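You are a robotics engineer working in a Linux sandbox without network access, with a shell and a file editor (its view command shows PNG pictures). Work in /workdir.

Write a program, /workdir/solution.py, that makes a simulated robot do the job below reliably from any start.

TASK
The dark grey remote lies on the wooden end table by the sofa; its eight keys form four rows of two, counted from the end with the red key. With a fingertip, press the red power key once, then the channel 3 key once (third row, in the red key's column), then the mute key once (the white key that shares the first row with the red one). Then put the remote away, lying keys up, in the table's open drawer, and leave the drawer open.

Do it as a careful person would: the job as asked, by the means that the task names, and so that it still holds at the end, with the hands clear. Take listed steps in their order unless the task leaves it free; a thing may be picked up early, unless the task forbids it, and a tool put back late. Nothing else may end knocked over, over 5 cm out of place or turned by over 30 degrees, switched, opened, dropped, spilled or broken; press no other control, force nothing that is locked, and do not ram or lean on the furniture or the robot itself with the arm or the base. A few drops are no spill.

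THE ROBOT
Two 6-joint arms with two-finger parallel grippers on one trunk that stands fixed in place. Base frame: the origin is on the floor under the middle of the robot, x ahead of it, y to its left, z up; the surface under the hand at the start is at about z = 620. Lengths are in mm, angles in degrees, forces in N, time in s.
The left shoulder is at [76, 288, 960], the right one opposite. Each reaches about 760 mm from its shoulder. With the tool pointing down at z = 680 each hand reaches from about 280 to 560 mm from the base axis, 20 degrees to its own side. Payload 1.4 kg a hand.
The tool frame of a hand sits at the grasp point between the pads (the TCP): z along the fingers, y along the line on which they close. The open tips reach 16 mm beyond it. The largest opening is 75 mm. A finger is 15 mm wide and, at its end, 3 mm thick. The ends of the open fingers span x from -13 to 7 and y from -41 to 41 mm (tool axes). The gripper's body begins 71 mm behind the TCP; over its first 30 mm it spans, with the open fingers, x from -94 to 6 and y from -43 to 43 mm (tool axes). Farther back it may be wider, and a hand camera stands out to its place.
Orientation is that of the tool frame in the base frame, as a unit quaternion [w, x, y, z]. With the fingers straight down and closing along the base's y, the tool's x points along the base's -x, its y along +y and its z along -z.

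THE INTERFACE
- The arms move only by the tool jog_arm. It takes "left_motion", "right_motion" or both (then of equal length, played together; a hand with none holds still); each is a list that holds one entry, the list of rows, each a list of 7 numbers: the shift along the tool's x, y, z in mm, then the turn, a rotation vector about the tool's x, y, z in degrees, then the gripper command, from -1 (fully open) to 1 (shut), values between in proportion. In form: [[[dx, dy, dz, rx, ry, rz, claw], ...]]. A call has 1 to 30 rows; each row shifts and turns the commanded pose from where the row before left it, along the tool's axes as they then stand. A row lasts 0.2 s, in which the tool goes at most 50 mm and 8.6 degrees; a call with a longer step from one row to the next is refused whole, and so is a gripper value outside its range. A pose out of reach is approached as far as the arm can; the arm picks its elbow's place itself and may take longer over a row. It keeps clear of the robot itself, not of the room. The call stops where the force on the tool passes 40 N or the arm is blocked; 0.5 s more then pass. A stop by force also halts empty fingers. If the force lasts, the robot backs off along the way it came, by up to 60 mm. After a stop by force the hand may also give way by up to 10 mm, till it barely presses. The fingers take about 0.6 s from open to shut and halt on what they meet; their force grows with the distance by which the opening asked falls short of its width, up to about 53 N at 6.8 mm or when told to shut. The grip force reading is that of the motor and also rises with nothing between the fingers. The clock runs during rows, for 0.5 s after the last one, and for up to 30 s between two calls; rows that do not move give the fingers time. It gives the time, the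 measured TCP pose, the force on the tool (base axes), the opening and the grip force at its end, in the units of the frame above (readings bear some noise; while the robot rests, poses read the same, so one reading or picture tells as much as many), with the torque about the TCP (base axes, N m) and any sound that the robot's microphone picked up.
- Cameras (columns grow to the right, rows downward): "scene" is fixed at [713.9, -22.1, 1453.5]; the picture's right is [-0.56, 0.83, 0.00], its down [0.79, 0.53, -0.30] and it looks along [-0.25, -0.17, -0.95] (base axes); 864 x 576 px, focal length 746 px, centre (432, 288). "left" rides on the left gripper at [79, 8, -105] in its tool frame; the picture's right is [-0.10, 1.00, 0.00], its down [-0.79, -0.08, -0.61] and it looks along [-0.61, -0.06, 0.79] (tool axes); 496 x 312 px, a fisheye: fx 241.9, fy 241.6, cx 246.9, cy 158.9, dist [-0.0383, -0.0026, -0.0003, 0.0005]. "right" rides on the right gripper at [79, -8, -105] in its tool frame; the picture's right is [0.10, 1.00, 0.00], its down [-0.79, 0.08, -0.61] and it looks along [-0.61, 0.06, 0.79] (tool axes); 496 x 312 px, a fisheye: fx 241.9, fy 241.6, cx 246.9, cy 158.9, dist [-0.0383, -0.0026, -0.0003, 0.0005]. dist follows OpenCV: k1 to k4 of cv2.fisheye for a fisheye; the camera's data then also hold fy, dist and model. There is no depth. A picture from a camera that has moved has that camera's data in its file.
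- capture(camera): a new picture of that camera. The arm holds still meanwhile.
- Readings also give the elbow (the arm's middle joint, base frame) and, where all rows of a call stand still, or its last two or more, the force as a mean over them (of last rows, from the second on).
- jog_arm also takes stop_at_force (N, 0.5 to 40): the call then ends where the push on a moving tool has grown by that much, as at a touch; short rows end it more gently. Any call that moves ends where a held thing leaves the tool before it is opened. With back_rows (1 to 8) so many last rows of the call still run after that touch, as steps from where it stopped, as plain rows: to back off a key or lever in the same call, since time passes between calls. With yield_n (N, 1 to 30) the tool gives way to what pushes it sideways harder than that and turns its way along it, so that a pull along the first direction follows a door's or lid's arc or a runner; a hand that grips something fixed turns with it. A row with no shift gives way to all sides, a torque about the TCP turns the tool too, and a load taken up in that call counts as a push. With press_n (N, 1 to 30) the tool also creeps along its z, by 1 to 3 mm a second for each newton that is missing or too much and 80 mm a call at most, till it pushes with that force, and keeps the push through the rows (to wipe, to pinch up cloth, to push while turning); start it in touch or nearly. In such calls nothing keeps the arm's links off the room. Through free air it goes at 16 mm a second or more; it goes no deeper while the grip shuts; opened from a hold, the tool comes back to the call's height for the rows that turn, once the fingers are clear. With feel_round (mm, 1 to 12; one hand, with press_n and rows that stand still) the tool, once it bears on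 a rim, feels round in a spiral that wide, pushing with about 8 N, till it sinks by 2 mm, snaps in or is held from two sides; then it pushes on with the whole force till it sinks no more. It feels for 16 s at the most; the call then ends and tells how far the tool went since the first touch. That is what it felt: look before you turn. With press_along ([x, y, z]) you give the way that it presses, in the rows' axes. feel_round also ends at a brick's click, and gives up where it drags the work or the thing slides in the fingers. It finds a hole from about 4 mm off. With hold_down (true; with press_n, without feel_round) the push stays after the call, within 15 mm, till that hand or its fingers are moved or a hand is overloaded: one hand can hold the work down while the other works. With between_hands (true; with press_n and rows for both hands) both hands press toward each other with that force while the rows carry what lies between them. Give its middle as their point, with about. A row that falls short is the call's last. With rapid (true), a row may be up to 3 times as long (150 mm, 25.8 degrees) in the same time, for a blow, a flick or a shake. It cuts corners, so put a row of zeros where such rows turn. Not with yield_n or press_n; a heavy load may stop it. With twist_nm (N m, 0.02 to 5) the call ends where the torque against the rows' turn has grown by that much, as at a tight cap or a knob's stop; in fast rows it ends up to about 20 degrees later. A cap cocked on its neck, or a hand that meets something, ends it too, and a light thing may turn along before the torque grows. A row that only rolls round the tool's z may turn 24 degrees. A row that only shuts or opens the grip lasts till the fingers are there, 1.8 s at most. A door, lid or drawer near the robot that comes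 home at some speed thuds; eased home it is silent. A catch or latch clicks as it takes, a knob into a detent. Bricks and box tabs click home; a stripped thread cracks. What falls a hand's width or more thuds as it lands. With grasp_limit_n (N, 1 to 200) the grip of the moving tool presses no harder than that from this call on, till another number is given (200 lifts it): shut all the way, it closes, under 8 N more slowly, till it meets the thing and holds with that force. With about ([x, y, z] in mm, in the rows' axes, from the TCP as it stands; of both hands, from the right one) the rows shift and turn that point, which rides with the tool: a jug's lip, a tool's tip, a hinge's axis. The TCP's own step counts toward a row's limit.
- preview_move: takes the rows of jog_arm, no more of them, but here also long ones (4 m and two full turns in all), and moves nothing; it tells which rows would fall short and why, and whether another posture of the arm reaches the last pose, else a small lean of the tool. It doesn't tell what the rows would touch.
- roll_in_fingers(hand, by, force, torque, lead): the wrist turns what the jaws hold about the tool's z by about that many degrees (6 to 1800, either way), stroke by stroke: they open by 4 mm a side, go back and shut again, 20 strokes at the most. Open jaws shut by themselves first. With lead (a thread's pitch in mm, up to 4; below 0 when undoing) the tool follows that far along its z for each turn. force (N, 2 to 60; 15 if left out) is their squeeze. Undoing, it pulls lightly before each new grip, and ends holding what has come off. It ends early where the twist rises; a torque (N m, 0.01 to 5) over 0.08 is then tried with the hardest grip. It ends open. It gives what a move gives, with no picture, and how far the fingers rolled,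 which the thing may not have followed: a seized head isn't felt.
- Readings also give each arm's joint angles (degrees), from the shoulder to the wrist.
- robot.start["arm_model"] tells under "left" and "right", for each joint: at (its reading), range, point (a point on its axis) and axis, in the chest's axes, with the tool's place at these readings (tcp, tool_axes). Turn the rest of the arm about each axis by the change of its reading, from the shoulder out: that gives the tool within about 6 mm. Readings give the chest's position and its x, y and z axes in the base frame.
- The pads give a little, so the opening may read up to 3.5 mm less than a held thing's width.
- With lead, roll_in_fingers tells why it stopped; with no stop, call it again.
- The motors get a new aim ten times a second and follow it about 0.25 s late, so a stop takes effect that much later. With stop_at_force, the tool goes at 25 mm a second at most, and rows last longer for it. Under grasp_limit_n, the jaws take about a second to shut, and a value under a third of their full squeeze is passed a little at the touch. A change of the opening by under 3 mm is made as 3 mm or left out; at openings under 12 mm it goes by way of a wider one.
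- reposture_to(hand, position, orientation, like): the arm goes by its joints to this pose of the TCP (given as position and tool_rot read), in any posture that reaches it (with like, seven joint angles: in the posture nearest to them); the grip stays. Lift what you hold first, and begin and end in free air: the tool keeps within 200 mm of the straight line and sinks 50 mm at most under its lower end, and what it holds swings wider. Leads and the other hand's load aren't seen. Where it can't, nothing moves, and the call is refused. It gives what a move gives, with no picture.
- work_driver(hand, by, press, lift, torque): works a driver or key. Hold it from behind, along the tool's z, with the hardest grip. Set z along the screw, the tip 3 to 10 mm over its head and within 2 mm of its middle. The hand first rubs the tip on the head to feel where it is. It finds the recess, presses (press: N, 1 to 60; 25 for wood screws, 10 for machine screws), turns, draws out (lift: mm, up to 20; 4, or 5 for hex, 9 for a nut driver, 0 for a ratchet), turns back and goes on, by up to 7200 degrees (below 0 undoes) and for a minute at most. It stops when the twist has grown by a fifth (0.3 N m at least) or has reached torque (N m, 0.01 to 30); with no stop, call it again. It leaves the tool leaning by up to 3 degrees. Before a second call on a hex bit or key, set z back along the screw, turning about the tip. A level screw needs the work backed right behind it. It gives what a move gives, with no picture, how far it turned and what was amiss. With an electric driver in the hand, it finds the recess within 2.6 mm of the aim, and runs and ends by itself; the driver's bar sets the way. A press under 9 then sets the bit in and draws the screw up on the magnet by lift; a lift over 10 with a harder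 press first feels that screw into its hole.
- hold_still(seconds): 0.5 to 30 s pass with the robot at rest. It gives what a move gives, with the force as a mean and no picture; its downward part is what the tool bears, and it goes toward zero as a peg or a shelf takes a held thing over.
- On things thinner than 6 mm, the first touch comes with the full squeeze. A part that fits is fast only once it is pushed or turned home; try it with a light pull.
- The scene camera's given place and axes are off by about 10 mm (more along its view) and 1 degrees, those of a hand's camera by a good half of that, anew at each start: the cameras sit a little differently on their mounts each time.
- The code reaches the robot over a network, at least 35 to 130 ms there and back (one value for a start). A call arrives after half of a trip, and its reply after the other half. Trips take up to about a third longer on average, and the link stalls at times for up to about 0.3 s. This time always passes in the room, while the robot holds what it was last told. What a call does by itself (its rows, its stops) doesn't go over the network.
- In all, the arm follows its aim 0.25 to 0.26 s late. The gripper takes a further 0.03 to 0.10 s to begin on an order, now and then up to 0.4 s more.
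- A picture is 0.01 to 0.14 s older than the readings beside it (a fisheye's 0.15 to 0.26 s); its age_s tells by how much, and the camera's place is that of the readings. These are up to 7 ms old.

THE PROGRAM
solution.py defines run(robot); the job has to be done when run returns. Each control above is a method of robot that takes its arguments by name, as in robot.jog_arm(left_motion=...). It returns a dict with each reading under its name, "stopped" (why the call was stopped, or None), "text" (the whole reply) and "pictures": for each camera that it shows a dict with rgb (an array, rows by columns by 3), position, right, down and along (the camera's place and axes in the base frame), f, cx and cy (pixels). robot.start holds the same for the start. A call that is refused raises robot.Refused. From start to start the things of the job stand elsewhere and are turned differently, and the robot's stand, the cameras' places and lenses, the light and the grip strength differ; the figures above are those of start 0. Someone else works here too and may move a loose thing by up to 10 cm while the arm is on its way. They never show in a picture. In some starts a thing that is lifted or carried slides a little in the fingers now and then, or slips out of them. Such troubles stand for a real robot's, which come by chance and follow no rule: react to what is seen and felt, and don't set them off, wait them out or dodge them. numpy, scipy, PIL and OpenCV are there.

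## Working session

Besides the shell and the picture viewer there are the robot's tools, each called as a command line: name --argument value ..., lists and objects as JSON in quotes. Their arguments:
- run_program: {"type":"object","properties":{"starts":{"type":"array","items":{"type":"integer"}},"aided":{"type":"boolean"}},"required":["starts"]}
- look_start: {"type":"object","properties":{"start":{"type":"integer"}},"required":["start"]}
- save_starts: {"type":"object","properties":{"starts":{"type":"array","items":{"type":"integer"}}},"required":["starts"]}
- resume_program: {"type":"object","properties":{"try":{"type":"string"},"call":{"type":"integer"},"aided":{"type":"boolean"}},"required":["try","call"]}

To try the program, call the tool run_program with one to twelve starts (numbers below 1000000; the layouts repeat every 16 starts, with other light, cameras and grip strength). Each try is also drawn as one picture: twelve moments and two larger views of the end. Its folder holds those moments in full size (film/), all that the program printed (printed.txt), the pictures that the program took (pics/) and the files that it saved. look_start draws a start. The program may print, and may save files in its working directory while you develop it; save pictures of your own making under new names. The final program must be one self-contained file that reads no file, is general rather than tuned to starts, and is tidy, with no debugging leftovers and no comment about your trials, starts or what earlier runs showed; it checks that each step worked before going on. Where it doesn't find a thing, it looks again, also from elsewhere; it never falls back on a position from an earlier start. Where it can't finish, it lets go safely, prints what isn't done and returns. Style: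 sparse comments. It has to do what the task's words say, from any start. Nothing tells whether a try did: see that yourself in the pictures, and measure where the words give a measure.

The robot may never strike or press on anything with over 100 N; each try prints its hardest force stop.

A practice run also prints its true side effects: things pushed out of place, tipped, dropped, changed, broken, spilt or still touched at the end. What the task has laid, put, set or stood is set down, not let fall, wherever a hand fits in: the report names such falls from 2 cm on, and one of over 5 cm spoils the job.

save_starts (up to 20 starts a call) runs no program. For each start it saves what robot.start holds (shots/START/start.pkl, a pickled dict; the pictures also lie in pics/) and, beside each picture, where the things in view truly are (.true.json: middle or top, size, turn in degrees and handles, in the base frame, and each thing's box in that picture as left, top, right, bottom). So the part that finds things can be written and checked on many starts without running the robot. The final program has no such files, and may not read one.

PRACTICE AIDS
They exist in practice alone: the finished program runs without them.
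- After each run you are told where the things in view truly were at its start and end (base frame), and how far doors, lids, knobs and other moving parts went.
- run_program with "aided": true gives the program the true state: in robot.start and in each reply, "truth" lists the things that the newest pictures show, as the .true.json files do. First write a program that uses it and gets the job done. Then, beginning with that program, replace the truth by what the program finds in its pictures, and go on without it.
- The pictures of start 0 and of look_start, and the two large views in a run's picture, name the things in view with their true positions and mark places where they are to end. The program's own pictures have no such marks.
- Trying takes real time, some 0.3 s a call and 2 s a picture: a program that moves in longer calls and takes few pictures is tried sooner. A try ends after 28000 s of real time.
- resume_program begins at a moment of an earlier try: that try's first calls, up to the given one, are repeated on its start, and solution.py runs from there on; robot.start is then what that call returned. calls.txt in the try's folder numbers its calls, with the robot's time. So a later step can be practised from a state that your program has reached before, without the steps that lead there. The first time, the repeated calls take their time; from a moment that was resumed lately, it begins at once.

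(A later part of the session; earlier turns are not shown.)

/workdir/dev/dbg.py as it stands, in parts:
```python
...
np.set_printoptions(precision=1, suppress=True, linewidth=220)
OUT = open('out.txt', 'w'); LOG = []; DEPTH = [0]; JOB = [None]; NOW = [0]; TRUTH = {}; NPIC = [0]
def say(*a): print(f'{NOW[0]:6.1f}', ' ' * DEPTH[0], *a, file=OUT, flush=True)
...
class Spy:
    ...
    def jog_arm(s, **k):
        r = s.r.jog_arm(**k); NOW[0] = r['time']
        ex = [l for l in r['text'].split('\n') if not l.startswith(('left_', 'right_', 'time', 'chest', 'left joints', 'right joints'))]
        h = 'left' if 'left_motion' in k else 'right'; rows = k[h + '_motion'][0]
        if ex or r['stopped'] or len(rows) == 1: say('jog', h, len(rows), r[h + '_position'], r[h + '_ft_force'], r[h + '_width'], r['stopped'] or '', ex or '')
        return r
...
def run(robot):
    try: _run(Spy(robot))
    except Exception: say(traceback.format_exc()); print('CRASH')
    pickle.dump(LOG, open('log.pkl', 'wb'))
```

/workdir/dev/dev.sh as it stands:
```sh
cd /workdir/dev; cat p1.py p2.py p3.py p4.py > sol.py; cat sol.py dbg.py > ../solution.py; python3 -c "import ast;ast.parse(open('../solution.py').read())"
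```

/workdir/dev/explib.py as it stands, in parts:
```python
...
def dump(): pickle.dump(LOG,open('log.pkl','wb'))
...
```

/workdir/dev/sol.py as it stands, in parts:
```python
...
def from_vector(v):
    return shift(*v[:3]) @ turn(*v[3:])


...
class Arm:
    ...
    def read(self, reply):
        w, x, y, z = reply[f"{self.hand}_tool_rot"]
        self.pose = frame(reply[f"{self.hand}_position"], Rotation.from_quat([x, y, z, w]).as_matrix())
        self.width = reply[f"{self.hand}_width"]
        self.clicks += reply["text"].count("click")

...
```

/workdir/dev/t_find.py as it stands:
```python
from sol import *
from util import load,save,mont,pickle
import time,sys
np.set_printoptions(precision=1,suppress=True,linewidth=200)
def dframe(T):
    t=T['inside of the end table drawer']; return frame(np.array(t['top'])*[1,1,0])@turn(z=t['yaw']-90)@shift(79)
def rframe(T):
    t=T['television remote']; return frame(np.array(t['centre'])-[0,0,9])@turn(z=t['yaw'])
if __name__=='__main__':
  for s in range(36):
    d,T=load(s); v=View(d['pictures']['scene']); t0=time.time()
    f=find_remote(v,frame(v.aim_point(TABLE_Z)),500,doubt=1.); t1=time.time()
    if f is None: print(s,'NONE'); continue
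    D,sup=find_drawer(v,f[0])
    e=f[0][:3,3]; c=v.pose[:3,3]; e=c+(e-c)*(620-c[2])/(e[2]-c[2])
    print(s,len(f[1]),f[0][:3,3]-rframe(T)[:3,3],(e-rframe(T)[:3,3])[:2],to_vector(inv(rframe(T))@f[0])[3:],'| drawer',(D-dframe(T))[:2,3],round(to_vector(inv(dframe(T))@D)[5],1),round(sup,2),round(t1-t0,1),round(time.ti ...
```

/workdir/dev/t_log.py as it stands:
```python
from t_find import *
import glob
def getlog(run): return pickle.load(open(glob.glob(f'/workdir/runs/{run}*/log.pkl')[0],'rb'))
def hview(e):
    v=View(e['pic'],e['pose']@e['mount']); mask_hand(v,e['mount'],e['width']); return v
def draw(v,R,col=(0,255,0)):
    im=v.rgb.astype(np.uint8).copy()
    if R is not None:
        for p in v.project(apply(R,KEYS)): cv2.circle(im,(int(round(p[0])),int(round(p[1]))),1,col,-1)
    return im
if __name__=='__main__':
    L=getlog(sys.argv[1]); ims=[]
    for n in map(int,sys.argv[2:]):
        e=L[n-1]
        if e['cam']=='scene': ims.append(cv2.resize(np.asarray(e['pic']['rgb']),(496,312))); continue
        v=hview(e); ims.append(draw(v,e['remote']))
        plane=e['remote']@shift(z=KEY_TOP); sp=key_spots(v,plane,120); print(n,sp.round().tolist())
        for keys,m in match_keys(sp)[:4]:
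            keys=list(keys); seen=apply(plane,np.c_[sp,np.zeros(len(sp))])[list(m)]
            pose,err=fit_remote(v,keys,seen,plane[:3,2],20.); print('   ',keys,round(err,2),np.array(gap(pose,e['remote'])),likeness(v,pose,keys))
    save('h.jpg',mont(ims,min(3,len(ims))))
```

```bash
cd /workdir/runs; sed -n '1,95p' 007_start2/out.txt | cut -c1-175 | sed 's/w0.0 true.*//'
```

```text
   0.0  > survey
  10.2  < survey  [630.3 157.  620. ] h-100 s0.0 drawer [360.3  43.    0. ] h-180 s0.0 off [] true [623.0, 157.0, 629.0] -101.0 t0
  10.2  > press 0
  10.2   > approach left 0
  23.8    < calibrate  True [  84.5    2.7 -111.7]
  25.5    < look True #4 [624.  158.5 614.2] h-102 s2.1 tip [  0.9 -14.5 101.4] zax [ 1.2 42. ] trail [ 0.  -1.1  4.7] 
  25.5   < approach True q [-19.   58.   95.  -17.9  -3.5  56.5] tilt 45 off [-6.3  1.6]
  25.5   > hover 1.5
  27.7    < look True #5 [628.  160.2 614.6] h-102 s2.2 tip [-7.7 56.4 50.6] zax [ 0.3 41.5] trail [-1.7 -2.3  4.3] 
  29.6    < look True #6 [627.1 160.7 615.1] h-102 s2.5 tip [-12.9  62.9  34.4] zax [ 0.2 41.9] trail [-1.  -2.2  4.6] 
  29.6   < hover True 
  32.1   jog left 1 [688.9, 158.7, 651.9] [-6.0, 0.8, 5.0] 0.0  
  32.8   jog left 1 [690.4, 160.2, 650.6] [-1.2, 1.0, 3.6] 0.0  
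  33.6   jog left 1 [690.5, 160.2, 649.0] [-3.8, 0.4, 4.0] 0.0  
  34.4   jog left 1 [691.3, 159.9, 648.2] [-5.8, 0.8, 5.1] 0.0  
  35.1   jog left 1 [693.3, 160.2, 646.5] [-4.7, 1.0, 5.9] 0.0  
  35.9   jog left 1 [694.1, 159.0, 646.5] [-5.5, 1.0, 5.7] 0.0  
  36.6   jog left 1 [696.5, 158.4, 646.1] [-6.6, 1.4, 6.1] 0.0  
  37.4   jog left 1 [697.9, 158.7, 646.2] [-2.1, 0.2, 4.1] 0.0  
  38.1   jog left 1 [698.8, 158.7, 645.5] [-7.4, 1.7, 7.5] 0.0  
  38.9   jog left 1 [700.0, 158.8, 645.5] [-1.8, 0.5, 4.6] 0.0  
  39.7   jog left 1 [701.2, 158.2, 644.9] [-6.6, 1.4, 8.9] 0.0  
  40.4   jog left 1 [702.9, 158.3, 645.1] [0.6, 0.0, 5.7] 0.0  
  40.4   < look True #7 [627.2 161.2 614.7] h-102 s3.0 tip [-15.9  84.8  23.4] zax [-0.2 46.7] trail [31.3 -9.8 46.8] 
  42.5  < press False 
  42.5  > survey
  51.8  < survey  [618.7 158.2 620. ] h-99 s0.0 drawer [360.3  43.    0. ] h-180 s0.0 off [-6.3  1.6  8.5  3. ] true [612.0, 158.0, 629.0] -100.0 t0
  51.8  > press 0
  51.8   > approach left 0
  61.0    < look True #9 [610.8 161.4 617.1] h-102 s3.2 tip [ -2.  -13.5  99.9] zax [ 1.9 39. ] trail [-2.3  0.4  5.2] 
  61.0   < approach True q [-19.5  57.   94.7 -11.6  -3.6  70.7] tilt 40 off [-6.3  1.6  8.5  3.  -7.9  3.2]
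  61.0   > hover 1.5
  63.3    < look True #10 [615.  161.4 615. ] h-101 s2.9 tip [-9.6 57.4 52.8] zax [-0.  38.4] trail [-2.2 -0.1  4.9] 
  65.1    < look True #11 [615.9 161.4 615.1] h-101 s3.3 tip [-10.8  61.2  33.9] zax [-0.3 38. ] trail [-2.1 -1.1  5.2] 
  66.9    < look True #12 [615.9 161.7 614.6] h-101 s2.8 tip [-12.2  63.9  38.8] zax [ 0.4 38.8] trail [ 0.2 -2.   9.3] 
  68.7    < look True #13 [614.9 162.  613.6] h-101 s2.7 tip [-13.5  63.1  33.8] zax [ 0.8 38.2] trail [ 0.8 -0.9  8.1] 
  68.7   < hover True 
  71.1   jog left 1 [678.3, 160.9, 651.0] [-0.2, 0.5, 2.9] 0.0  
  71.8   jog left 1 [679.1, 161.0, 650.0] [-3.3, 0.4, 5.2] 0.0  
  72.6   jog left 1 [680.9, 160.7, 649.8] [-1.9, 0.0, 4.8] 0.0  ['heard: click']
  73.4   jog left 1 [681.9, 160.5, 649.5] [-0.5, -0.2, 4.9] 0.0  
  73.4   < look True #14 [626.4 160.7 614.8] h-102 s3.0 tip [-14.4  63.2  26. ] zax [ 0.3 41.1] trail [15.9 -7.2 28. ] 
  75.2  < press True 
  75.2  > press 4
  75.2   > hover 1.5
  77.1    < look True #15 [615.6 158.1 611.7] h-101 s2.3 tip [-18.5   6.5  70.4] zax [ 1.4 38.6] trail [0.2 1.9 6.3] 
  79.0    < look True #16 [614.7 162.5 616.7] h-103 s2.9 tip [-9.  -7.1 25.7] zax [ 0.5 38.9] trail [-1.9  2.5  3.1] 
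  80.9    < look True #17 [615.  163.1 611.7] h-101 s2.7 tip [-10.3  -4.8  39.7] zax [ 1.2 39. ] trail [-0.6  0.1  3.8] 
  82.7    < look True #18 [616.4 161.9 613.9] h-101 s2.6 tip [-12.   -7.4  34.4] zax [ 0.5 38.5] trail [-0.4 -1.2  6.2] 
  82.7   < hover True 
  85.1   jog left 1 [608.1, 172.9, 649.8] [-4.8, 0.4, 4.7] 0.0  
  85.9   jog left 1 [609.6, 172.7, 649.2] [-3.5, 0.6, 6.2] 0.0  ['heard: click']
  86.7   jog left 1 [611.5, 172.4, 648.1] [-2.6, 0.1, 6.9] 0.0  
  86.7   < look True #19 [624.2 162.5 614.7] h-103 s2.9 tip [-10.3  -5.8  21.2] zax [ 0.2 40.8] trail [11.  -5.9 18.4] 
  88.3  < press True 
  88.3  > press 1
  88.3   > hover 1.5
  90.2    < look True #20 [625.4 157.1 616. ] h-102 s3.2 tip [11.  58.9 60.9] zax [ 0.1 38.6] trail [-0.6  0.3  5.5] 
  92.1    < look True #21 [626.  156.6 615.5] h-102 s2.8 tip [12.  60.7 34.4] zax [ 0.1 38.3] trail [-0.5  1.3  5.6] 
  92.1   < hover True 
  94.5   jog left 1 [680.4, 131.2, 651.0] [-9.3, 2.9, 7.5] 0.0  ['heard: click']
  95.2   jog left 1 [681.8, 130.4, 651.9] [-1.4, -0.2, 3.2] 0.0  
  95.2   < look True #22 [629.  157.8 615.3] h-102 s2.9 tip [12.6 65.7 27.6] zax [ 1.1 40.2] trail [ 8.6 -2.  18.4] 
  96.7  < press True 
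  96.7  > survey
 106.4  < survey  [630.5 156.2 620. ] h-99 s0.0 drawer [360.3  43.    0. ] h-180 s0.0 off [-6.3  1.6  8.5  3.  -7.9  3.2 -1.5  1.6] true [623.0, 156.0, 629.0] -100.0 t0
 106.4  > put_away
 106.4   > pick_up
 106.4    plan_grip left 4.2 at -7 pitch -30 lean 0
 106.4    plan_grip right inf 
 106.4    > approach left 75
 117.1     < look True #24 [622.6 157.3 615.7] h-101 s1.9 tip [ 1.6  0.1 92.5] zax [-1.  30.8] trail [ 1.2 -2.4  7.6] w74.5 true [623.0, 156.0, 629.0] -100.0 t0
 117.1    < approach True q [-14.5  69.4  59.5  21.1  -2.5  -4.4] tilt 30 off [-6.3  1.6  8.5  3.  -7.9  3.2 -1.5  1.6 -7.8  1.1]
 117.1    > hover 2.0
 119.0     < look True #25 [623.1 158.1 614.9] h-101 s1.9 tip [ 1.1 -7.2 52.9] zax [-0.6 27.7] trail [-1.4 -1.4  6.4] w74.5 true [623.0, 156.0, 629.0] -100.0 t0
 120.8     < look True #26 [624.  158.  616.1] h-101 s1.9 tip [-0.2 -4.6 33.8] zax [-0.4 28.5] trail [-1.4 -0.7  5.9] w74.5 true [623.0, 156.0, 629.0] -100.0 t0
 120.8    < hover True 
 122.8    < look True #27 [625.  158.6 615.8] h-101 s1.6 tip [-0.1 -3.   6.5] zax [-0.4 28.3] trail [ 0.1 -0.8  6.6] w74.5 true [623.0, 156.0, 629.0] -100.0 t0
 124.5    < look True #28 [624.1 158.5 616. ] h-101 s1.9 tip [-0.2 -1.8  5.9] zax [-0.3 28.6] trail [ 0.5 -1.   6.2] w55.4 true [623.0, 156.0, 629.0] -100.0 t0
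 126.1    < look True #29 [611.2 161.7 627.3] h-101 s4.1 tip [-0.3 -1.7  5.9] zax [-0.3 28.7] trail [-11.4   2.2 -17.3] w55.4 true [611.0, 159.0, 639.0] -100.0 t3
 126.1   < pick_up True 
 126.1   > carry
 126.1    plan_carry 1.7 h30 n16 spot [  0.  15. 466.] h30 s0.0 abs [354.1  29.6 466. ] drawer [354.   44.6   0. ] h-180 s0.0
 128.5    jog left 16 [543.5, 133.9, 681.0] [-0.6, -1.0, -1.3] 0.0 stopped in row 6 (left hand): the held thing left the tool; the commanded pose is now the measured one ['hea
 128.5   < carry False 
 131.0   jog left 1 [543.4, 134.2, 681.2] [3.2, -1.2, -1.9] 74.9  
 131.0  < put_away False 
 131.0  > survey
 139.4  < survey  [596.  154.6 620. ] h-102 s0.0 drawer [360.3  43.    0. ] h-180 s0.0 off [-6.3  1.6  8.5  3.  -7.9  3.2 -1.5  1.6 -7.8  1.1 15.2  7.2] true [589.0, 155.0, 62
 139.4  > put_away
 139.4   > pick_up
 139.4    plan_grip left 2.4 at -6 pitch -25 lean 0
 139.4    plan_grip right inf 
 139.4    > approach left 75
 149.2     < look True #31 [587.4 155.7 615.4] h-103 s2.0 tip [ 2.9  3.2 96.6] zax [-1.6 26.4] trail [ 3.2 -3.6 11.6] w74.9 true [589.0, 155.0, 629.0] -103.0 t0
```

View /workdir/runs/007_start2/film.png

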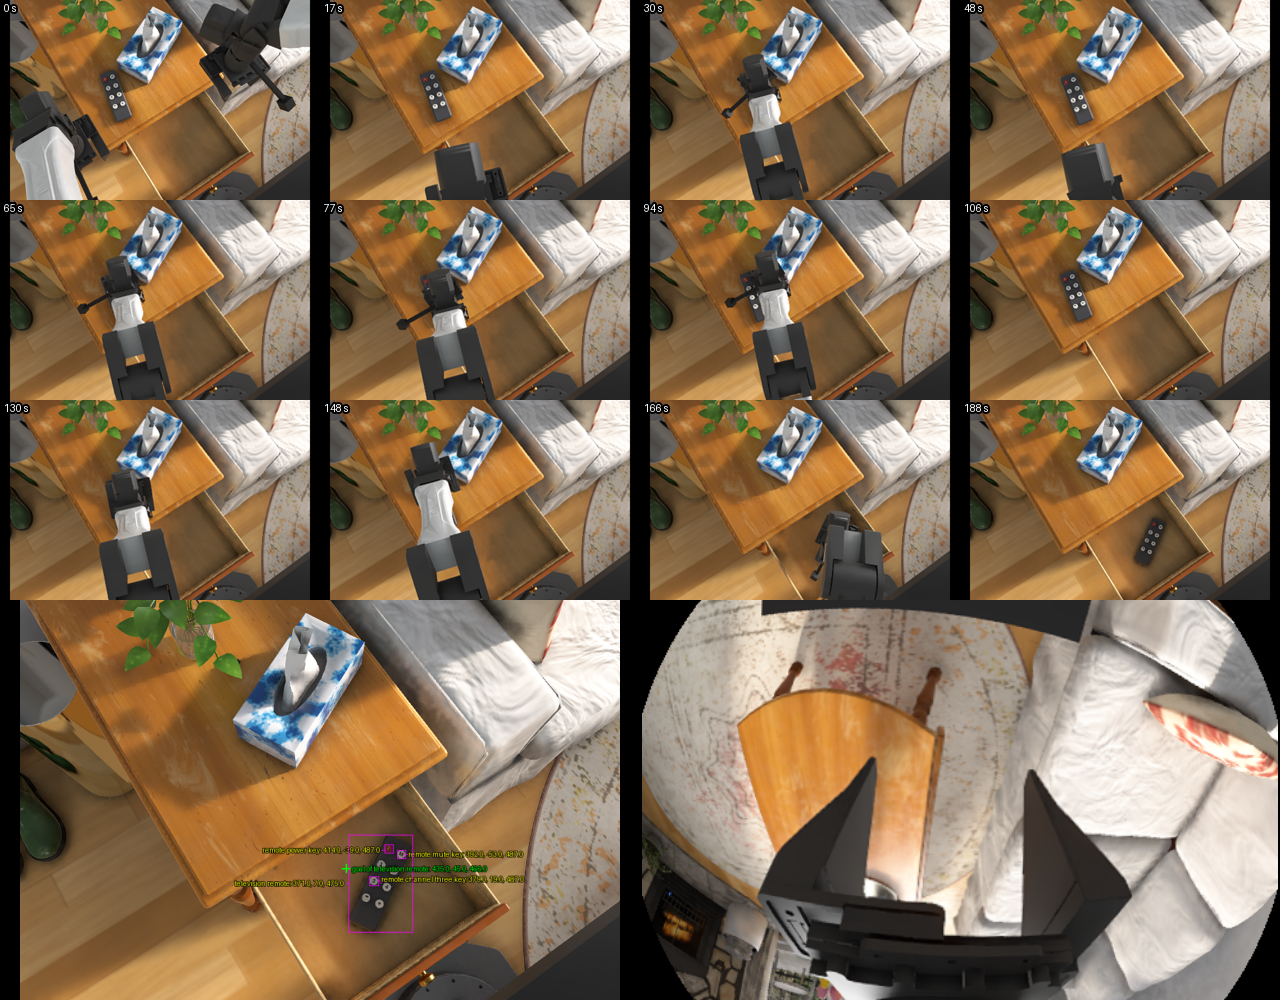

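```bash
cd /workdir/runs; grep -v "< look.*w0.0" 007_start0/out.txt | cut -c1-190 | sed -n '1,75p'; echo; grep -E "plan_|approach|jog" 007_start3/out.txt | cut -c1-150; grep -h "held thing" 007*/out.txt
```

```text
   0.0  > survey
   9.8  < survey  [ 649.3 -138.5  620. ] h-225 s0.0 drawer [350.  -67.8   0. ] h-224 s0.0 off [] true [647.0, -148.0, 629.0] 134.0 t0
   9.8  > press 0
   9.8   > approach right 0
  23.7    < calibrate  True [  75.    -4.4 -103.3]
  25.7   < approach True q [13.3 62.9 72.2  9.9 -1.1 13.4] tilt 35 off [ 1.7 -5.9]
  25.7   > hover 1.5
  35.8   < hover True 
  37.6   jog right 4 [610.3, -199.9, 659.2] [-6.2, -1.1, 5.2] 0.0  ['heard: click']
  38.4   jog right 1 [612.2, -199.7, 658.6] [-6.5, -0.7, 4.9] 0.0  
  40.1  < press True 
  40.1  > press 4
  40.1   > hover 1.5
  52.2   < hover True 
  54.1   jog right 4 [661.8, -148.1, 661.1] [0.3, -0.1, 2.1] 0.0  ['heard: click']
  54.9   jog right 1 [663.2, -148.5, 660.3] [-2.0, -0.8, 3.8] 0.0  ['heard: click']
  56.5  < press True 
  56.5  > press 1
  56.5   > hover 1.5
  64.7   < hover True 
  66.5   jog right 4 [601.3, -180.8, 659.6] [-9.5, -1.0, 7.2] 0.0  ['heard: click']
  67.3   jog right 1 [602.7, -180.3, 659.3] [-5.5, -1.5, 6.3] 0.0  
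  69.0  < press True 
  69.0  > survey
  77.6  < survey  [ 663.  -134.6  620. ] h-224 s0.0 drawer [350.  -67.8   0. ] h-224 s0.0 off [ 1.7 -5.9 -3.2 -6.9] true [661.0, -144.0, 629.0] 135.0 t0
  77.6  > put_away
  77.6   > pick_up
  77.6    plan_grip left inf 
  77.6    plan_grip right 12.8 at -6 pitch -40 lean -8
  77.6    > approach right 75
  88.0     < look True #24 [ 663.3 -142.1  624.7] h-225 s2.4 tip [ -1.4 -11.2  88.7] zax [ -4.5 -38. ] trail [0.1 0.6 8. ] w75.0 true [661.0, -144.0, 629.0] 135.0 t0
  88.0    < approach True q [ 13.2  75.   51.4  15.3 -15.  -30.5] tilt 41 off [ 1.7 -5.9 -3.2 -6.9  0.3 -7.5]
  88.0    > hover 2.0
  89.9     < look True #25 [ 663.6 -140.1  622.8] h-224 s1.8 tip [-0.7 -9.4 58.8] zax [ -6.3 -35.2] trail [-3.1  0.6  7.1] w75.0 true [661.0, -144.0, 629.0] 135.0 t0
  91.9     < look True #26 [ 664.7 -139.8  621.8] h-224 s2.5 tip [ -0.9 -12.   39. ] zax [ -5.8 -36.1] trail [-3.3  0.5  5.3] w75.0 true [661.0, -144.0, 629.0] 135.0 t0
  91.9    < hover True 
  94.0    < look False #27 [ 664.7 -139.8  621.8] h-224 s2.5 tip [ -0.7 -12.5  11.5] zax [ -6.  -36.3] trail [-2.1  0.6  6.8] w75.0 true [661.0, -144.0, 629.0] 135.0 t0
  94.0   < pick_up False 
  94.0  < put_away False 
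  94.0  > survey
 104.5  < survey  [ 663.1 -134.6  620. ] h-224 s0.0 drawer [350.  -67.8   0. ] h-224 s0.0 off [ 1.7 -5.9 -3.2 -6.9  0.3 -7.5  1.6 -5.2] true [661.0, -144.0, 629.0] 135.0 t0
 104.5  > put_away
 104.5   > pick_up
 104.5    plan_grip left inf 
 104.5    plan_grip right 13.2 at -6 pitch -40 lean -8
 104.5    > approach right 75
 114.6     < look True #29 [ 662.7 -143.6  625.4] h-225 s2.5 tip [  0.7 -11.1  88.9] zax [ -5.1 -38.3] trail [-2.4  0.7  8.7] w75.0 true [661.0, -144.0, 629.0] 135.0 t0
 114.6    < approach True q [ 13.1  75.6  50.2  15.9 -15.  -30.5] tilt 41 off [ 1.7 -5.9 -3.2 -6.9  0.3 -7.5  1.6 -5.2 -0.3 -9. ]
 114.6    > hover 2.0
 116.5     < look True #30 [ 663.8 -140.7  622.8] h-223 s1.8 tip [-1.1 -9.6 59.4] zax [ -5.5 -35. ] trail [-4.4  1.5  7.9] w75.0 true [661.0, -144.0, 629.0] 135.0 t0
 118.3     < look True #31 [ 664.7 -139.2  621.9] h-224 s2.5 tip [ -3.4 -11.1  40.3] zax [ -6.1 -36.1] trail [-3.9  0.2  7.4] w75.0 true [661.0, -144.0, 629.0] 135.0 t0
 120.4     < look True #32 [ 663.5 -139.   622. ] h-223 s1.8 tip [ -4.7 -15.9  42.9] zax [ -7.1 -37.4] trail [-0.6  0.1 10.2] w75.0 true [661.0, -144.0, 629.0] 135.0 t0
 122.4     < look True #33 [ 664.2 -138.6  621.9] h-223 s2.4 tip [ -1.2 -13.1  41.7] zax [ -5.7 -36.8] trail [-0.5  0.7 11.7] w75.0 true [661.0, -144.0, 629.0] 135.0 t0
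 122.4    < hover True 
 124.8    < look False #34 [ 664.2 -138.6  621.9] h-223 s2.4 tip [ -0.3 -12.6   9.3] zax [ -5.7 -36.6] trail [-0.2  0.4 10.9] w74.9 true [661.0, -144.0, 629.0] 135.0 t0
 124.8   < pick_up False 
 124.8  < put_away False 
 124.8  > survey
 135.3  < survey  [ 663.  -134.6  620. ] h-224 s0.0 drawer [350.  -67.8   0. ] h-224 s0.0 off [ 1.7 -5.9 -3.2 -6.9  0.3 -7.5  1.6 -5.2 -0.3 -9.   1.1 -4.1] true [661.0, -144.0, 629.0] 135.0 
 135.3  > put_away
 135.3   > pick_up
 135.3    plan_grip left inf 
 135.3    plan_grip right 13.2 at -6 pitch -40 lean -8
 135.3    > approach right 75
 145.3     < look True #36 [ 665.8 -141.4  622.4] h-224 s1.1 tip [ 3.7 -8.8 91.8] zax [ -5.4 -37.1] trail [-4.   1.3  9. ] w75.0 true [661.0, -144.0, 629.0] 135.0 t0
 145.3    < approach True q [ 13.1  75.5  50.4  15.9 -15.  -30.5] tilt 41 off [ 1.7 -5.9 -3.2 -6.9  0.3 -7.5  1.6 -5.2 -0.3 -9.   1.1 -4.1  2.8 -6.8]
 145.3    > hover 2.0
 147.3     < look True #37 [ 664.3 -141.9  622.7] h-224 s1.9 tip [ -2.2 -15.4  57.7] zax [ -5.3 -36.1] trail [-3.9  2.1  9. ] w75.0 true [661.0, -144.0, 629.0] 135.0 t0
 149.2     < look True #38 [ 661.3 -143.3  623.7] h-224 s2.1 tip [ -4.7 -19.3  43.7] zax [ -5.9 -38.3] trail [ 0.5  3.5 13.4] w75.0 true [661.0, -144.0, 629.0] 135.0 t0
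 151.2     < look True #39 [ 663.8 -139.   622.2] h-223 s2.2 tip [-3.3 -6.6 40.3] zax [ -6.6 -35.5] trail [-0.5  1.9 12.4] w75.0 true [661.0, -144.0, 629.0] 135.0 t0
 153.2     < look True #40 [ 664.2 -139.7  622. ] h-224 s2.5 tip [ -2.7 -11.5  39.5] zax [ -6.2 -36.6] trail [-0.3 -0.6 11.6] w75.0 true [661.0, -144.0, 629.0] 135.0 t0
 153.2    < hover True 
 155.5    < look False #41 [ 664.2 -139.7  622. ] h-224 s2.5 tip [ -1.1 -12.   10. ] zax [ -6.2 -36.5] trail [ 0.1  0.3 11.6] w75.0 true [661.0, -144.0, 629.0] 135.0 t0
 155.5   < pick_up False 
 155.5  < put_away False 

   9.9   > approach right 0
  24.8   < approach True q [14.2 60.2 73.2 21.5 -0.1 14.9] tilt 25 off [17.7 28.5]
  33.5   jog right 1 [566.6, -81.7, 661.2] [-1.1, -0.4, 2.9] 0.0  ['heard: click']
  34.3   jog right 1 [568.6, -80.6, 660.8] [-1.7, -1.0, 5.7] 0.0  
  44.2   jog right 1 [604.7, -144.2, 661.0] [3.7, 0.7, 2.0] 0.0  ['heard: click']
  44.9   jog right 1 [604.6, -144.4, 660.1] [0.6, 0.5, 4.6] 0.0  
  53.2   jog right 1 [606.4, -67.2, 664.9] [-0.7, -0.1, 3.2] 0.0  ['heard: click']
  54.0   jog right 1 [606.3, -67.7, 664.1] [-3.0, -1.6, 6.2] 0.0  
  64.6    plan_grip left inf 
  64.6    plan_grip right inf 
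 128.5    jog left 16 [543.5, 133.9, 681.0] [-0.6, -1.0, -1.3] 0.0 stopped in row 6 (left hand): the held thing left the tool; the commanded pose is now the measured one ['heard: click, click, click, click', 'stopped in row 6 (left hand): the held thing left the tool; the commanded pose is now the measured one']
  77.2    jog left 16 [388.9, 448.2, 670.9] [-0.9, -0.2, -0.3] 0.0 stopped in row 4 (left hand): the held thing left the tool; the commanded pose is now the measured one ['heard: click, click', 'stopped in row 4 (left hand): the held thing left the tool; the commanded pose is now the measured one']
```

```bash
cd /workdir/runs; grep -v "< look.*w0.0" 007_start5/out.txt | cut -c1-190 | sed -n '24,75p'; cd ../dev; python3 t_log.py 007_start0 26 27 10 >/dev/null; cp h.jpg h1.jpg; python3 t_log.py 007_start2 15 16 19 > /dev/null; python3 -c "
import cv2,numpy as np
cv2.imwrite('h.jpg',np.vstack([cv2.imread('h1.jpg'),cv2.imread('h.jpg')]))"
```

```text
  49.9  > survey
  57.4  < survey  [377.8 488.5 620. ] h-246 s0.0 drawer [360.5 207.8   0. ] h-136 s0.0 off [ 1.  15.9 -4.7 18.8] true [375.0, 492.0, 629.0] 114.0 t0
  57.4  > put_away
  57.4   > pick_up
  57.4    plan_grip left 1.3 at 0 pitch -5 lean -0
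  57.4    plan_grip right inf 
  57.4    > approach left 75
  65.7     < look True #15 [378.1 501.  618.1] h-244 s2.4 tip [ 3.4 -1.  86.7] zax [ 1.  -3.1] trail [ 0.6 -0.5  5.4] w75.0 true [375.0, 492.0, 629.0] 114.0 t0
  65.7    < approach True q [32.4 48.7 99.3 27.1  0.7  8.1] tilt 5 off [ 1.  15.9 -4.7 18.8  0.3 12.4]
  65.7    > hover 2.0
  67.7     < look True #16 [375.6 501.7 618.3] h-243 s2.0 tip [ 0.5 -1.3 52.5] zax [-0.1 -5. ] trail [0.2 2.3 5.9] w75.0 true [375.0, 492.0, 629.0] 114.0 t0
  69.7     < look True #17 [375.3 501.  618.1] h-244 s2.0 tip [-0.3  2.6 33.1] zax [-0.2 -4.7] trail [-0.6  1.3  4.6] w75.0 true [375.0, 492.0, 629.0] 114.0 t0
  69.7    < hover True 
  71.8    < look True #18 [374.2 501.  618.3] h-244 s2.4 tip [-0.3  2.7  4. ] zax [-0.2 -4.2] trail [-0.8  1.4  4.4] w75.0 true [375.0, 492.0, 629.0] 114.0 t0
  73.6    < look True #19 [374.2 501.6 618.4] h-243 s2.1 tip [-0.2 -0.1  3.5] zax [-0.5 -5. ] trail [1.6 3.3 4.2] w55.6 true [375.0, 493.0, 629.0] 114.0 t0
  75.4    < look True #20 [370.4 498.3 643.3] h-244 s1.5 tip [-0.2 -0.1  3.5] zax [-0.6 -5.1] trail [-2.   0.1 -5.9] w55.6 true [371.0, 490.0, 653.0] 114.0 t1
  75.4   < pick_up True 
  75.4   > carry
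  75.4    plan_carry 1.4 h30 n16 spot [  0. -15. 466.] h-150 s0.0 abs [350.3 234.4 466. ] drawer [360.9 223.7   0. ] h-136 s0.0
  77.2    jog left 16 [388.9, 448.2, 670.9] [-0.9, -0.2, -0.3] 0.0 stopped in row 4 (left hand): the held thing left the tool; the commanded pose is now the measured one ['heard: click, clic
  77.2   < carry False 
  79.8   jog left 1 [387.8, 447.2, 681.1] [2.6, 0.8, -2.6] 75.0  
  79.8  < put_away False 
  79.8  > survey
  86.8  < survey  [368.8 477.1 620. ] h-246 s0.0 drawer [360.5 207.8   0. ] h-136 s0.0 off [ 1.  15.9 -4.7 18.8  0.3 12.4  1.6 21.3] true [366.0, 481.0, 629.0] 114.0 t0
  86.8  > put_away
  86.8   > pick_up
  86.8    plan_grip left 1.3 at 0 pitch -5 lean -0
  86.8    plan_grip right inf 
  86.8    > approach left 75
  94.6     < look True #22 [368.9 488.9 617.8] h-244 s1.8 tip [ 3.8 -7.3 85.9] zax [ 0.7 -4. ] trail [4.3 1.8 4.6] w75.0 true [366.0, 481.0, 629.0] 114.0 t0
  94.6    < approach True q [ 31.5  47.  103.   25.1   0.7   7.8] tilt 5 off [ 1.  15.9 -4.7 18.8  0.3 12.4  1.6 21.3  0.1 11.8]
  94.6    > hover 2.0
  96.6     < look True #23 [367.4 488.9 618.4] h-244 s1.9 tip [ 0.7  3.9 50.4] zax [-0.2 -4.3] trail [0.5 1.4 3.3] w75.0 true [366.0, 481.0, 629.0] 114.0 t0
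  98.6     < look True #24 [366.8 488.7 618.3] h-244 s2.3 tip [-1.   3.1 34.6] zax [-0.1 -4.3] trail [-0.9  0.   3.5] w75.0 true [366.0, 481.0, 629.0] 114.0 t0
  98.6    < hover True 
 101.0    < look True #25 [365.4 488.9 617.9] h-244 s2.2 tip [-0.9  2.   4.7] zax [-0.1 -4.4] trail [-0.3  1.   3.5] w75.0 true [366.0, 481.0, 629.0] 114.0 t0
 102.8    < look True #26 [366.2 488.4 618.1] h-244 s2.2 tip [-0.1  1.1  4.3] zax [ 0.1 -4.4] trail [1.  1.8 3.3] w55.4 true [367.0, 480.0, 629.0] 114.0 t0
 104.6    < look True #27 [363.4 486.5 643.7] h-244 s1.9 tip [0.1 1.1 4.2] zax [ 0.4 -4.4] trail [-1.7  0.1 -6.2] w55.4 true [364.0, 478.0, 653.0] 114.0 t1
 104.6   < pick_up True 
 104.6   > carry
 104.6    plan_carry 1.3 h30 n16 spot [  0.   0. 466.] h-150 s0.0 abs [360.9 223.7 466. ] drawer [360.9 223.7   0. ] h-136 s0.0
 108.9    < look True #28 [358.8 223.9 651.4] h74 s0.5 tip [0.2 1.2 4.2] zax [ 0.3 -4.1] trail [-3.7  0.6 -4.9] w55.4 true [361.0, 230.0, 662.0] 72.0 t3
 110.0    jog left 1 [360.9, 224.1, 671.0] [-1.4, 1.2, -0.7] 55.4  
 110.0    < look True #29 [359.3 224.6 651.1] h75 s0.2 tip [0.1 1.2 4.2] zax [ 0.1 -4.2] trail [-5.3  1.3 -3.8] w55.4 true [361.0, 231.0, 662.0] 72.0 t3
 112.6    < look True #30 [365.9 223.  555.6] h75 s0.8 tip [0.1 1.2 4.5] zax [ 0.1 -4.3] trail [-0.6  0.7  1.2] w55.4 true [369.0, 229.0, 568.0] 72.0 t2
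 114.5    < look True #31 [362.3 224.2 491.4] h75 s0.4 tip [0.1 1.4 4.8] zax [ 0.2 -4.6] trail [0.8 1.1 1.9] w55.4 true [365.0, 230.0, 504.0] 72.0 t3
 114.5   < carry True 
 114.5   > set_down 466.0
 117.0    jog left 1 [365.3, 222.2, 486.7] [-2.9, 0.5, 3.7] 55.4  
 117.9    jog left 1 [371.2, 220.9, 485.0] [-1.4, 0.9, 5.0] 55.4  
 118.7    jog left 1 [372.9, 219.9, 483.4] [-3.9, 0.5, 10.0] 55.4  
```

View /workdir/dev/h.jpg

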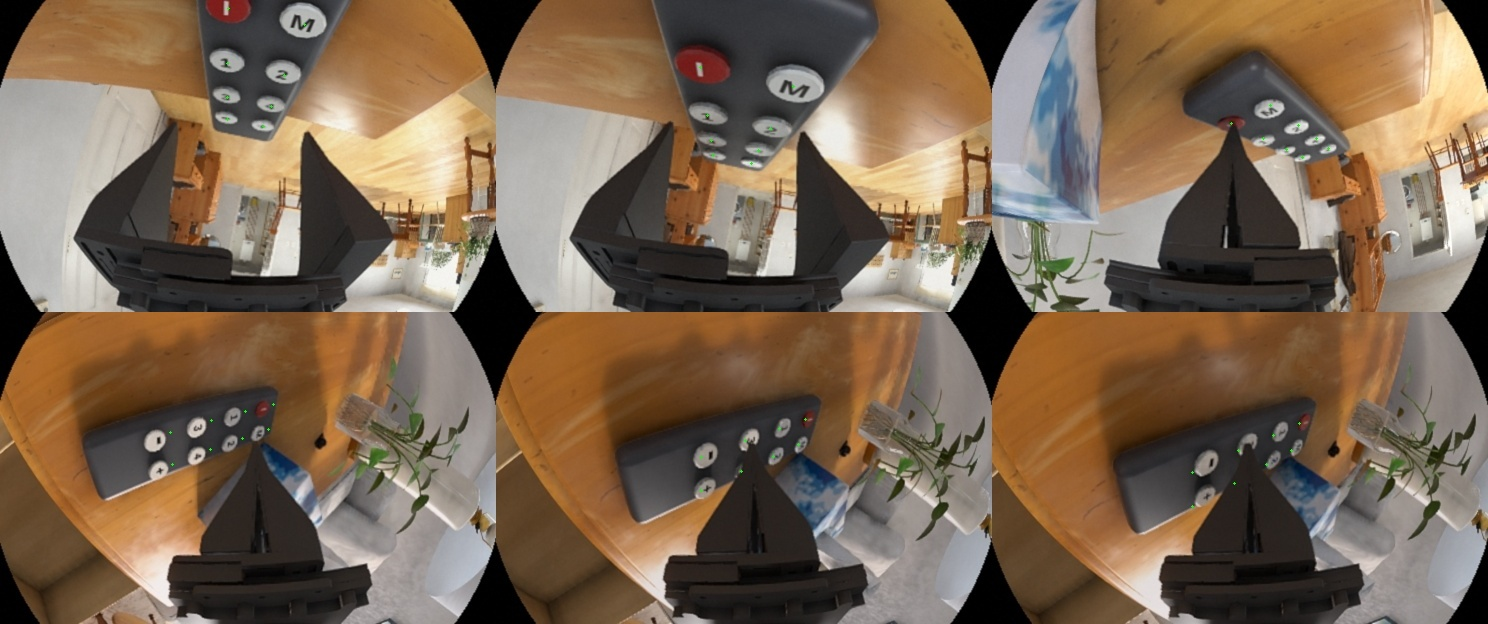

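```bash
cd /workdir/dev; python3 - <<'E'
s=open('dbg.py').read()
s=s.replace("""        if ex or r['stopped'] or len(rows) == 1:""","""        a = JOB[0].arms[h]; aim = a.aim
        for row in rows: aim = aim @ from_vector(row[:6])
        JOGS.append(dict(hand=h, aim=aim, n=len(rows), **{k[len(h)+1:]: v for k, v in r.items() if k.startswith(h + '_')}))
        if ex or r['stopped'] or len(rows) == 1:""")
s=s.replace("LOG = [];","LOG = []; JOGS = [];")
s=s.replace("""    pickle.dump(LOG, open('log.pkl', 'wb'))""","""    pickle.dump(LOG, open('log.pkl', 'wb')); pickle.dump(JOGS, open('jogs.pkl', 'wb'))""")
open('dbg.py','w').write(s)
E
sh dev.sh
```

```text
(no output)
```

run_program --starts '[25,26,27,30,31]' --aided true

```text
start 25: the program ran to its end; ended at 278 s after 218 calls; force stops 0; side effects: none; picture: runs/008_start25/film.png
truly, at the start (base frame, mm): remote power key middle [284.0, 282.0, 641.0], slid to -0.0 (shut 0.0, open 2.0); remote channel three key middle [350.0, 299.0, 641.0], slid to -0.0 (shut 0.0, open 2.0); remote mute key middle [278.0, 307.0, 641.0], slid to -0.0 (shut 0.0, open 2.0); television remote middle [341.0, 310.0, 629.0], turned 105.0 degrees; inside of the end table drawer top [505.0, 85.0, 466.0], turned 0.0 degrees; remote channel four key middle [344.0, 324.0, 641.0], slid to -0.0 (shut 0.0, open 2.0); remote channel two key middle [311.0, 315.0, 641.0], slid to -0.0 (shut 0.0, open 2.0); remote next key middle [376.0, 333.0, 641.0], slid to -0.0 (shut 0.0, open 2.0); remote channel one key middle [317.0, 290.0, 641.0], slid to -0.0 (shut 0.0, open 2.0); remote back key middle [383.0, 307.0, 641.0], slid to -0.0 (shut 0.0, open 2.0); rooted pothos cutting middle [485.0, 554.0, 727.0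], turned -90.0 degrees; paper tissue middle [585.0, 355.0, 736.0], turned 27.0 degrees; cutting jar middle [485.0, 555.0, 673.0], turned -90.0 degrees; tissue box middle [585.0, 355.0, 655.0], turned 27.0 degrees; jet brooch middle [520.0, 484.0, 628.0], turned -60.0 degrees
truly, at the end (base frame, mm): remote power key middle [437.0, -55.0, 487.0], slid to -0.0 (shut 0.0, open 2.0); remote channel three key middle [469.0, 5.0, 487.0], slid to -0.0 (shut 0.0, open 2.0); remote mute key middle [414.0, -43.0, 487.0], slid to -0.0 (shut 0.0, open 2.0); television remote middle [455.0, 6.0, 475.0], turned 152.0 degrees; inside of the end table drawer top [505.0, 85.0, 466.0], turned 0.0 degrees
truly, parts that move: remote power key slides from 0 (shut) to 2 (open) mm: -0 at the start, -0 to 2 on the way, -0 at the end; remote channel three key slides from 0 (shut) to 2 (open) mm: -0 at the start, -0 to 2 on the way, -0 at the end; remote mute key slides from 0 (shut) to 2 (open) mm: -0 at the start, -0 to 2 on the way, -0 at the end; remote channel four key slides from 0 (shut) to 2 (open) mm: -0 at the start, -0 to -0 on the way, -0 at the end; remote channel two key slides from 0 (shut) to 2 (open) mm: -0 at the start, -0 to -0 on the way, -0 at the end; remote next key slides from 0 (shut) to 2 (open) mm: -0 at the start, -0 to -0 on the way, -0 at the end; remote channel one key slides from 0 (shut) to 2 (open) mm: -0 at the start, -0 to -0 on the way, -0 at the end; remote back key slides from 0 (shut) to 2 (open) mm: -0 at the start, -0 to -0 on the way, -0 at the end
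Done: press the power key
Done: press the channel 3 key
Done: press the mute key
Done: lay the remote keys up in the drawer

start 26: the program ran to its end; ended at 106 s after 75 calls; force stops 0; side effects: none; picture: runs/008_start26/film.png
truly, at the start (base frame, mm): remote power key middle [332.0, 244.0, 641.0], slid to -0.0 (shut 0.0, open 2.0); remote channel three key middle [362.0, 304.0, 641.0], slid to -0.0 (shut 0.0, open 2.0); remote mute key middle [309.0, 255.0, 641.0], slid to -0.0 (shut 0.0, open 2.0); television remote middle [348.0, 305.0, 629.0], turned 153.0 degrees; inside of the end table drawer top [505.0, 85.0, 466.0], turned 0.0 degrees; remote channel two key middle [324.0, 286.0, 641.0], slid to -0.0 (shut 0.0, open 2.0); remote channel four key middle [339.0, 316.0, 641.0], slid to -0.0 (shut 0.0, open 2.0); remote next key middle [354.0, 347.0, 641.0], slid to -0.0 (shut 0.0, open 2.0); remote channel one key middle [347.0, 274.0, 641.0], slid to -0.0 (shut 0.0, open 2.0); remote back key middle [378.0, 335.0, 641.0], slid to -0.0 (shut 0.0, open 2.0); rooted pothos cutting middle [485.0, 554.0, 727.0], turned -90.0 degrees; paper tissue middle [585.0, 355.0, 736.0], turned 27.0 degrees; cutting jar middle [485.0, 555.0, 673.0], turned -90.0 degrees; tissue box middle [585.0, 355.0, 655.0], turned 27.0 degrees; jet brooch middle [520.0, 484.0, 628.0], turned -60.0 degrees; end table drawer middle [505.0, 25.0, 501.0], slid to 310.0 (shut 0.0, open 315.0)
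truly, at the end (base frame, mm): remote power key middle [411.0, -61.0, 487.0], slid to -0.0 (shut 0.0, open 2.0); remote channel three key middle [448.0, -4.0, 487.0], slid to -0.0 (shut 0.0, open 2.0); remote mute key middle [389.0, -47.0, 487.0], slid to -0.0 (shut 0.0, open 2.0); television remote middle [434.0, -2.0, 475.0], turned 147.0 degrees; inside of the end table drawer top [505.0, 85.0, 466.0], turned 0.0 degrees
truly, parts that move: remote power key slides from 0 (shut) to 2 (open) mm: -0 at the start, -0 to 2 on the way, -0 at the end; remote channel three key slides from 0 (shut) to 2 (open) mm: -0 at the start, -0 to 2 on the way, -0 at the end; remote mute key slides from 0 (shut) to 2 (open) mm: -0 at the start, -0 to 2 on the way, -0 at the end; remote channel two key slides from 0 (shut) to 2 (open) mm: -0 at the start, -0 to -0 on the way, -0 at the end; remote channel four key slides from 0 (shut) to 2 (open) mm: -0 at the start, -0 to -0 on the way, -0 at the end; remote next key slides from 0 (shut) to 2 (open) mm: -0 at the start, -0 to -0 on the way, -0 at the end; remote channel one key slides from 0 (shut) to 2 (open) mm: -0 at the start, -0 to -0 on the way, -0 at the end; remote back key slides from 0 (shut) to 2 (open) mm: -0 at the start, -0 to -0 on the way, -0 at the end
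Done: press the power key
Done: press the channel 3 key
Done: press the mute key
Done: lay the remote keys up in the drawer

start 27: the program ran to its end; ended at 106 s after 78 calls; force stops 0; side effects: none; picture: runs/008_start27/film.png
truly, at the start (base frame, mm): remote power key middle [404.0, 322.0, 641.0], slid to -0.0 (shut 0.0, open 2.0); remote channel three key middle [440.0, 380.0, 641.0], slid to -0.0 (shut 0.0, open 2.0); remote mute key middle [382.0, 336.0, 641.0], slid to -0.0 (shut 0.0, open 2.0); television remote middle [426.0, 382.0, 629.0], turned 148.0 degrees; inside of the end table drawer top [417.0, 198.0, 466.0], turned -45.0 degrees; remote channel two key middle [400.0, 365.0, 641.0], slid to -0.0 (shut 0.0, open 2.0); remote channel one key middle [422.0, 351.0, 641.0], slid to -0.0 (shut 0.0, open 2.0); remote channel four key middle [418.0, 394.0, 641.0], slid to -0.0 (shut 0.0, open 2.0); remote next key middle [436.0, 423.0, 641.0], slid to -0.0 (shut 0.0, open 2.0); remote back key middle [458.0, 409.0, 641.0], slid to -0.0 (shut 0.0, open 2.0); end table drawer middle [375.0, 156.0, 501.0], slid to 310.0 (shut 0.0, open 315.0); paper tissue middle [665.0, 332.0, 736.0], turned -18.0 degrees; tissue box middle [665.0, 332.0, 655.0], turned -18.0 degrees
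truly, at the end (base frame, mm): remote power key middle [315.0, 168.0, 487.0], slid to -0.0 (shut 0.0, open 2.0); remote channel three key middle [375.0, 135.0, 487.0], slid to -0.0 (shut 0.0, open 2.0); remote mute key middle [328.0, 191.0, 487.0], slid to -0.0 (shut 0.0, open 2.0); television remote middle [376.0, 150.0, 475.0], turned 61.0 degrees; inside of the end table drawer top [417.0, 198.0, 466.0], turned -45.0 degrees
truly, parts that move: remote power key slides from 0 (shut) to 2 (open) mm: -0 at the start, -0 to 2 on the way, -0 at the end; remote channel three key slides from 0 (shut) to 2 (open) mm: -0 at the start, -0 to 2 on the way, -0 at the end; remote mute key slides from 0 (shut) to 2 (open) mm: -0 at the start, -0 to 2 on the way, -0 at the end; remote channel two key slides from 0 (shut) to 2 (open) mm: -0 at the start, -0 to -0 on the way, -0 at the end; remote channel one key slides from 0 (shut) to 2 (open) mm: -0 at the start, -0 to -0 on the way, -0 at the end; remote channel four key slides from 0 (shut) to 2 (open) mm: -0 at the start, -0 to -0 on the way, -0 at the end; remote next key slides from 0 (shut) to 2 (open) mm: -0 at the start, -0 to -0 on the way, -0 at the end; remote back key slides from 0 (shut) to 2 (open) mm: -0 at the start, -0 to -0 on the way, -0 at the end
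Done: press the power key
Done: press the channel 3 key
Done: press the mute key
Done: lay the remote keys up in the drawer

start 30: the program ran to its end; ended at 108 s after 74 calls; force stops 0; side effects: none; picture: runs/008_start30/film.png
truly, at the start (base frame, mm): remote power key middle [334.0, 200.0, 641.0], slid to -0.0 (shut 0.0, open 2.0); remote channel three key middle [360.0, 262.0, 641.0], slid to -0.0 (shut 0.0, open 2.0); remote mute key middle [310.0, 210.0, 641.0], slid to -0.0 (shut 0.0, open 2.0); television remote middle [346.0, 262.0, 629.0], turned 157.0 degrees; inside of the end table drawer top [505.0, 85.0, 466.0], turned 0.0 degrees; remote next key middle [350.0, 304.0, 641.0], slid to -0.0 (shut 0.0, open 2.0); remote channel four key middle [336.0, 273.0, 641.0], slid to -0.0 (shut 0.0, open 2.0); remote back key middle [374.0, 294.0, 641.0], slid to -0.0 (shut 0.0, open 2.0); remote channel two key middle [323.0, 241.0, 641.0], slid to -0.0 (shut 0.0, open 2.0); remote channel one key middle [347.0, 231.0, 641.0], slid to -0.0 (shut 0.0, open 2.0); rooted pothos cutting middle [485.0, 554.0, 727.0], turned -90.0 degrees; cutting jar middle [485.0, 555.0, 673.0], turned -90.0 degrees; paper tissue middle [585.0, 355.0, 736.0], turned 27.0 degrees; jet brooch middle [520.0, 484.0, 628.0], turned -60.0 degrees; tissue box middle [585.0, 355.0, 655.0], turned 27.0 degrees
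truly, at the end (base frame, mm): remote power key middle [429.0, -54.0, 487.0], slid to -0.0 (shut 0.0, open 2.0); remote channel three key middle [447.0, 12.0, 487.0], slid to -0.0 (shut 0.0, open 2.0); remote mute key middle [404.0, -47.0, 487.0], slid to -0.0 (shut 0.0, open 2.0); television remote middle [433.0, 9.0, 475.0], turned 164.0 degrees; inside of the end table drawer top [505.0, 85.0, 466.0], turned 0.0 degrees
truly, parts that move: remote power key slides from 0 (shut) to 2 (open) mm: -0 at the start, -0 to 2 on the way, -0 at the end; remote channel three key slides from 0 (shut) to 2 (open) mm: -0 at the start, -0 to 2 on the way, -0 at the end; remote mute key slides from 0 (shut) to 2 (open) mm: -0 at the start, -0 to 2 on the way, -0 at the end; remote next key slides from 0 (shut) to 2 (open) mm: -0 at the start, -0 to -0 on the way, -0 at the end; remote channel four key slides from 0 (shut) to 2 (open) mm: -0 at the start, -0 to -0 on the way, -0 at the end; remote back key slides from 0 (shut) to 2 (open) mm: -0 at the start, -0 to -0 on the way, -0 at the end; remote channel two key slides from 0 (shut) to 2 (open) mm: -0 at the start, -0 to -0 on the way, -0 at the end; remote channel one key slides from 0 (shut) to 2 (open) mm: -0 at the start, -0 to -0 on the way, -0 at the end
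Done: press the power key
Done: press the channel 3 key
Done: press the mute key
Done: lay the remote keys up in the drawer

start 31: the program ran to its end; ended at 154 s after 103 calls; force stops 0; side effects: none; picture: runs/008_start31/film.png
truly, at the start (base frame, mm): remote power key middle [500.0, 237.0, 641.0], slid to -0.0 (shut 0.0, open 2.0); remote channel three key middle [433.0, 246.0, 641.0], slid to -0.0 (shut 0.0, open 2.0); remote mute key middle [497.0, 212.0, 641.0], slid to -0.0 (shut 0.0, open 2.0); television remote middle [437.0, 232.0, 629.0], turned -97.0 degrees; inside of the end table drawer top [555.0, 135.0, 466.0], turned 0.0 degrees; remote back key middle [399.0, 250.0, 641.0], slid to -0.0 (shut 0.0, open 2.0); remote next key middle [396.0, 224.0, 641.0], slid to -0.0 (shut 0.0, open 2.0); remote channel four key middle [429.0, 220.0, 641.0], slid to -0.0 (shut 0.0, open 2.0); remote channel one key middle [466.0, 241.0, 641.0], slid to -0.0 (shut 0.0, open 2.0); rooted pothos cutting middle [535.0, 604.0, 727.0], turned -90.0 degrees; remote channel two key middle [463.0, 216.0, 641.0], slid to -0.0 (shut 0.0, open 2.0); paper tissue middle [635.0, 405.0, 736.0], turned 27.0 degrees; cutting jar middle [535.0, 605.0, 673.0], turned -90.0 degrees; jet brooch middle [570.0, 535.0, 628.0], turned -60.0 degrees; tissue box middle [635.0, 405.0, 655.0], turned 27.0 degrees
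truly, at the end (base frame, mm): remote power key middle [493.0, 116.0, 487.0], slid to -0.0 (shut 0.0, open 2.0); remote channel three key middle [479.0, 49.0, 487.0], slid to -0.0 (shut 0.0, open 2.0); remote mute key middle [518.0, 110.0, 487.0], slid to -0.0 (shut 0.0, open 2.0); television remote middle [492.0, 52.0, 475.0], turned -12.0 degrees; inside of the end table drawer top [555.0, 135.0, 466.0], turned 0.0 degrees
truly, parts that move: remote power key slides from 0 (shut) to 2 (open) mm: -0 at the start, -0 to 2 on the way, -0 at the end; remote channel three key slides from 0 (shut) to 2 (open) mm: -0 at the start, -0 to 2 on the way, -0 at the end; remote mute key slides from 0 (shut) to 2 (open) mm: -0 at the start, -0 to 2 on the way, -0 at the end; remote back key slides from 0 (shut) to 2 (open) mm: -0 at the start, -0 to -0 on the way, -0 at the end; remote next key slides from 0 (shut) to 2 (open) mm: -0 at the start, -0 to -0 on the way, -0 at the end; remote channel four key slides from 0 (shut) to 2 (open) mm: -0 at the start, -0 to -0 on the way, -0 at the end; remote channel one key slides from 0 (shut) to 2 (open) mm: -0 at the start, -0 to -0 on the way, -0 at the end; remote channel two key slides from 0 (shut) to 2 (open) mm: -0 at the start, -0 to -0 on the way, -0 at the end
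Done: press the power key
Done: press the channel 3 key
Done: press the mute key
Done: lay the remote keys up in the drawer
```

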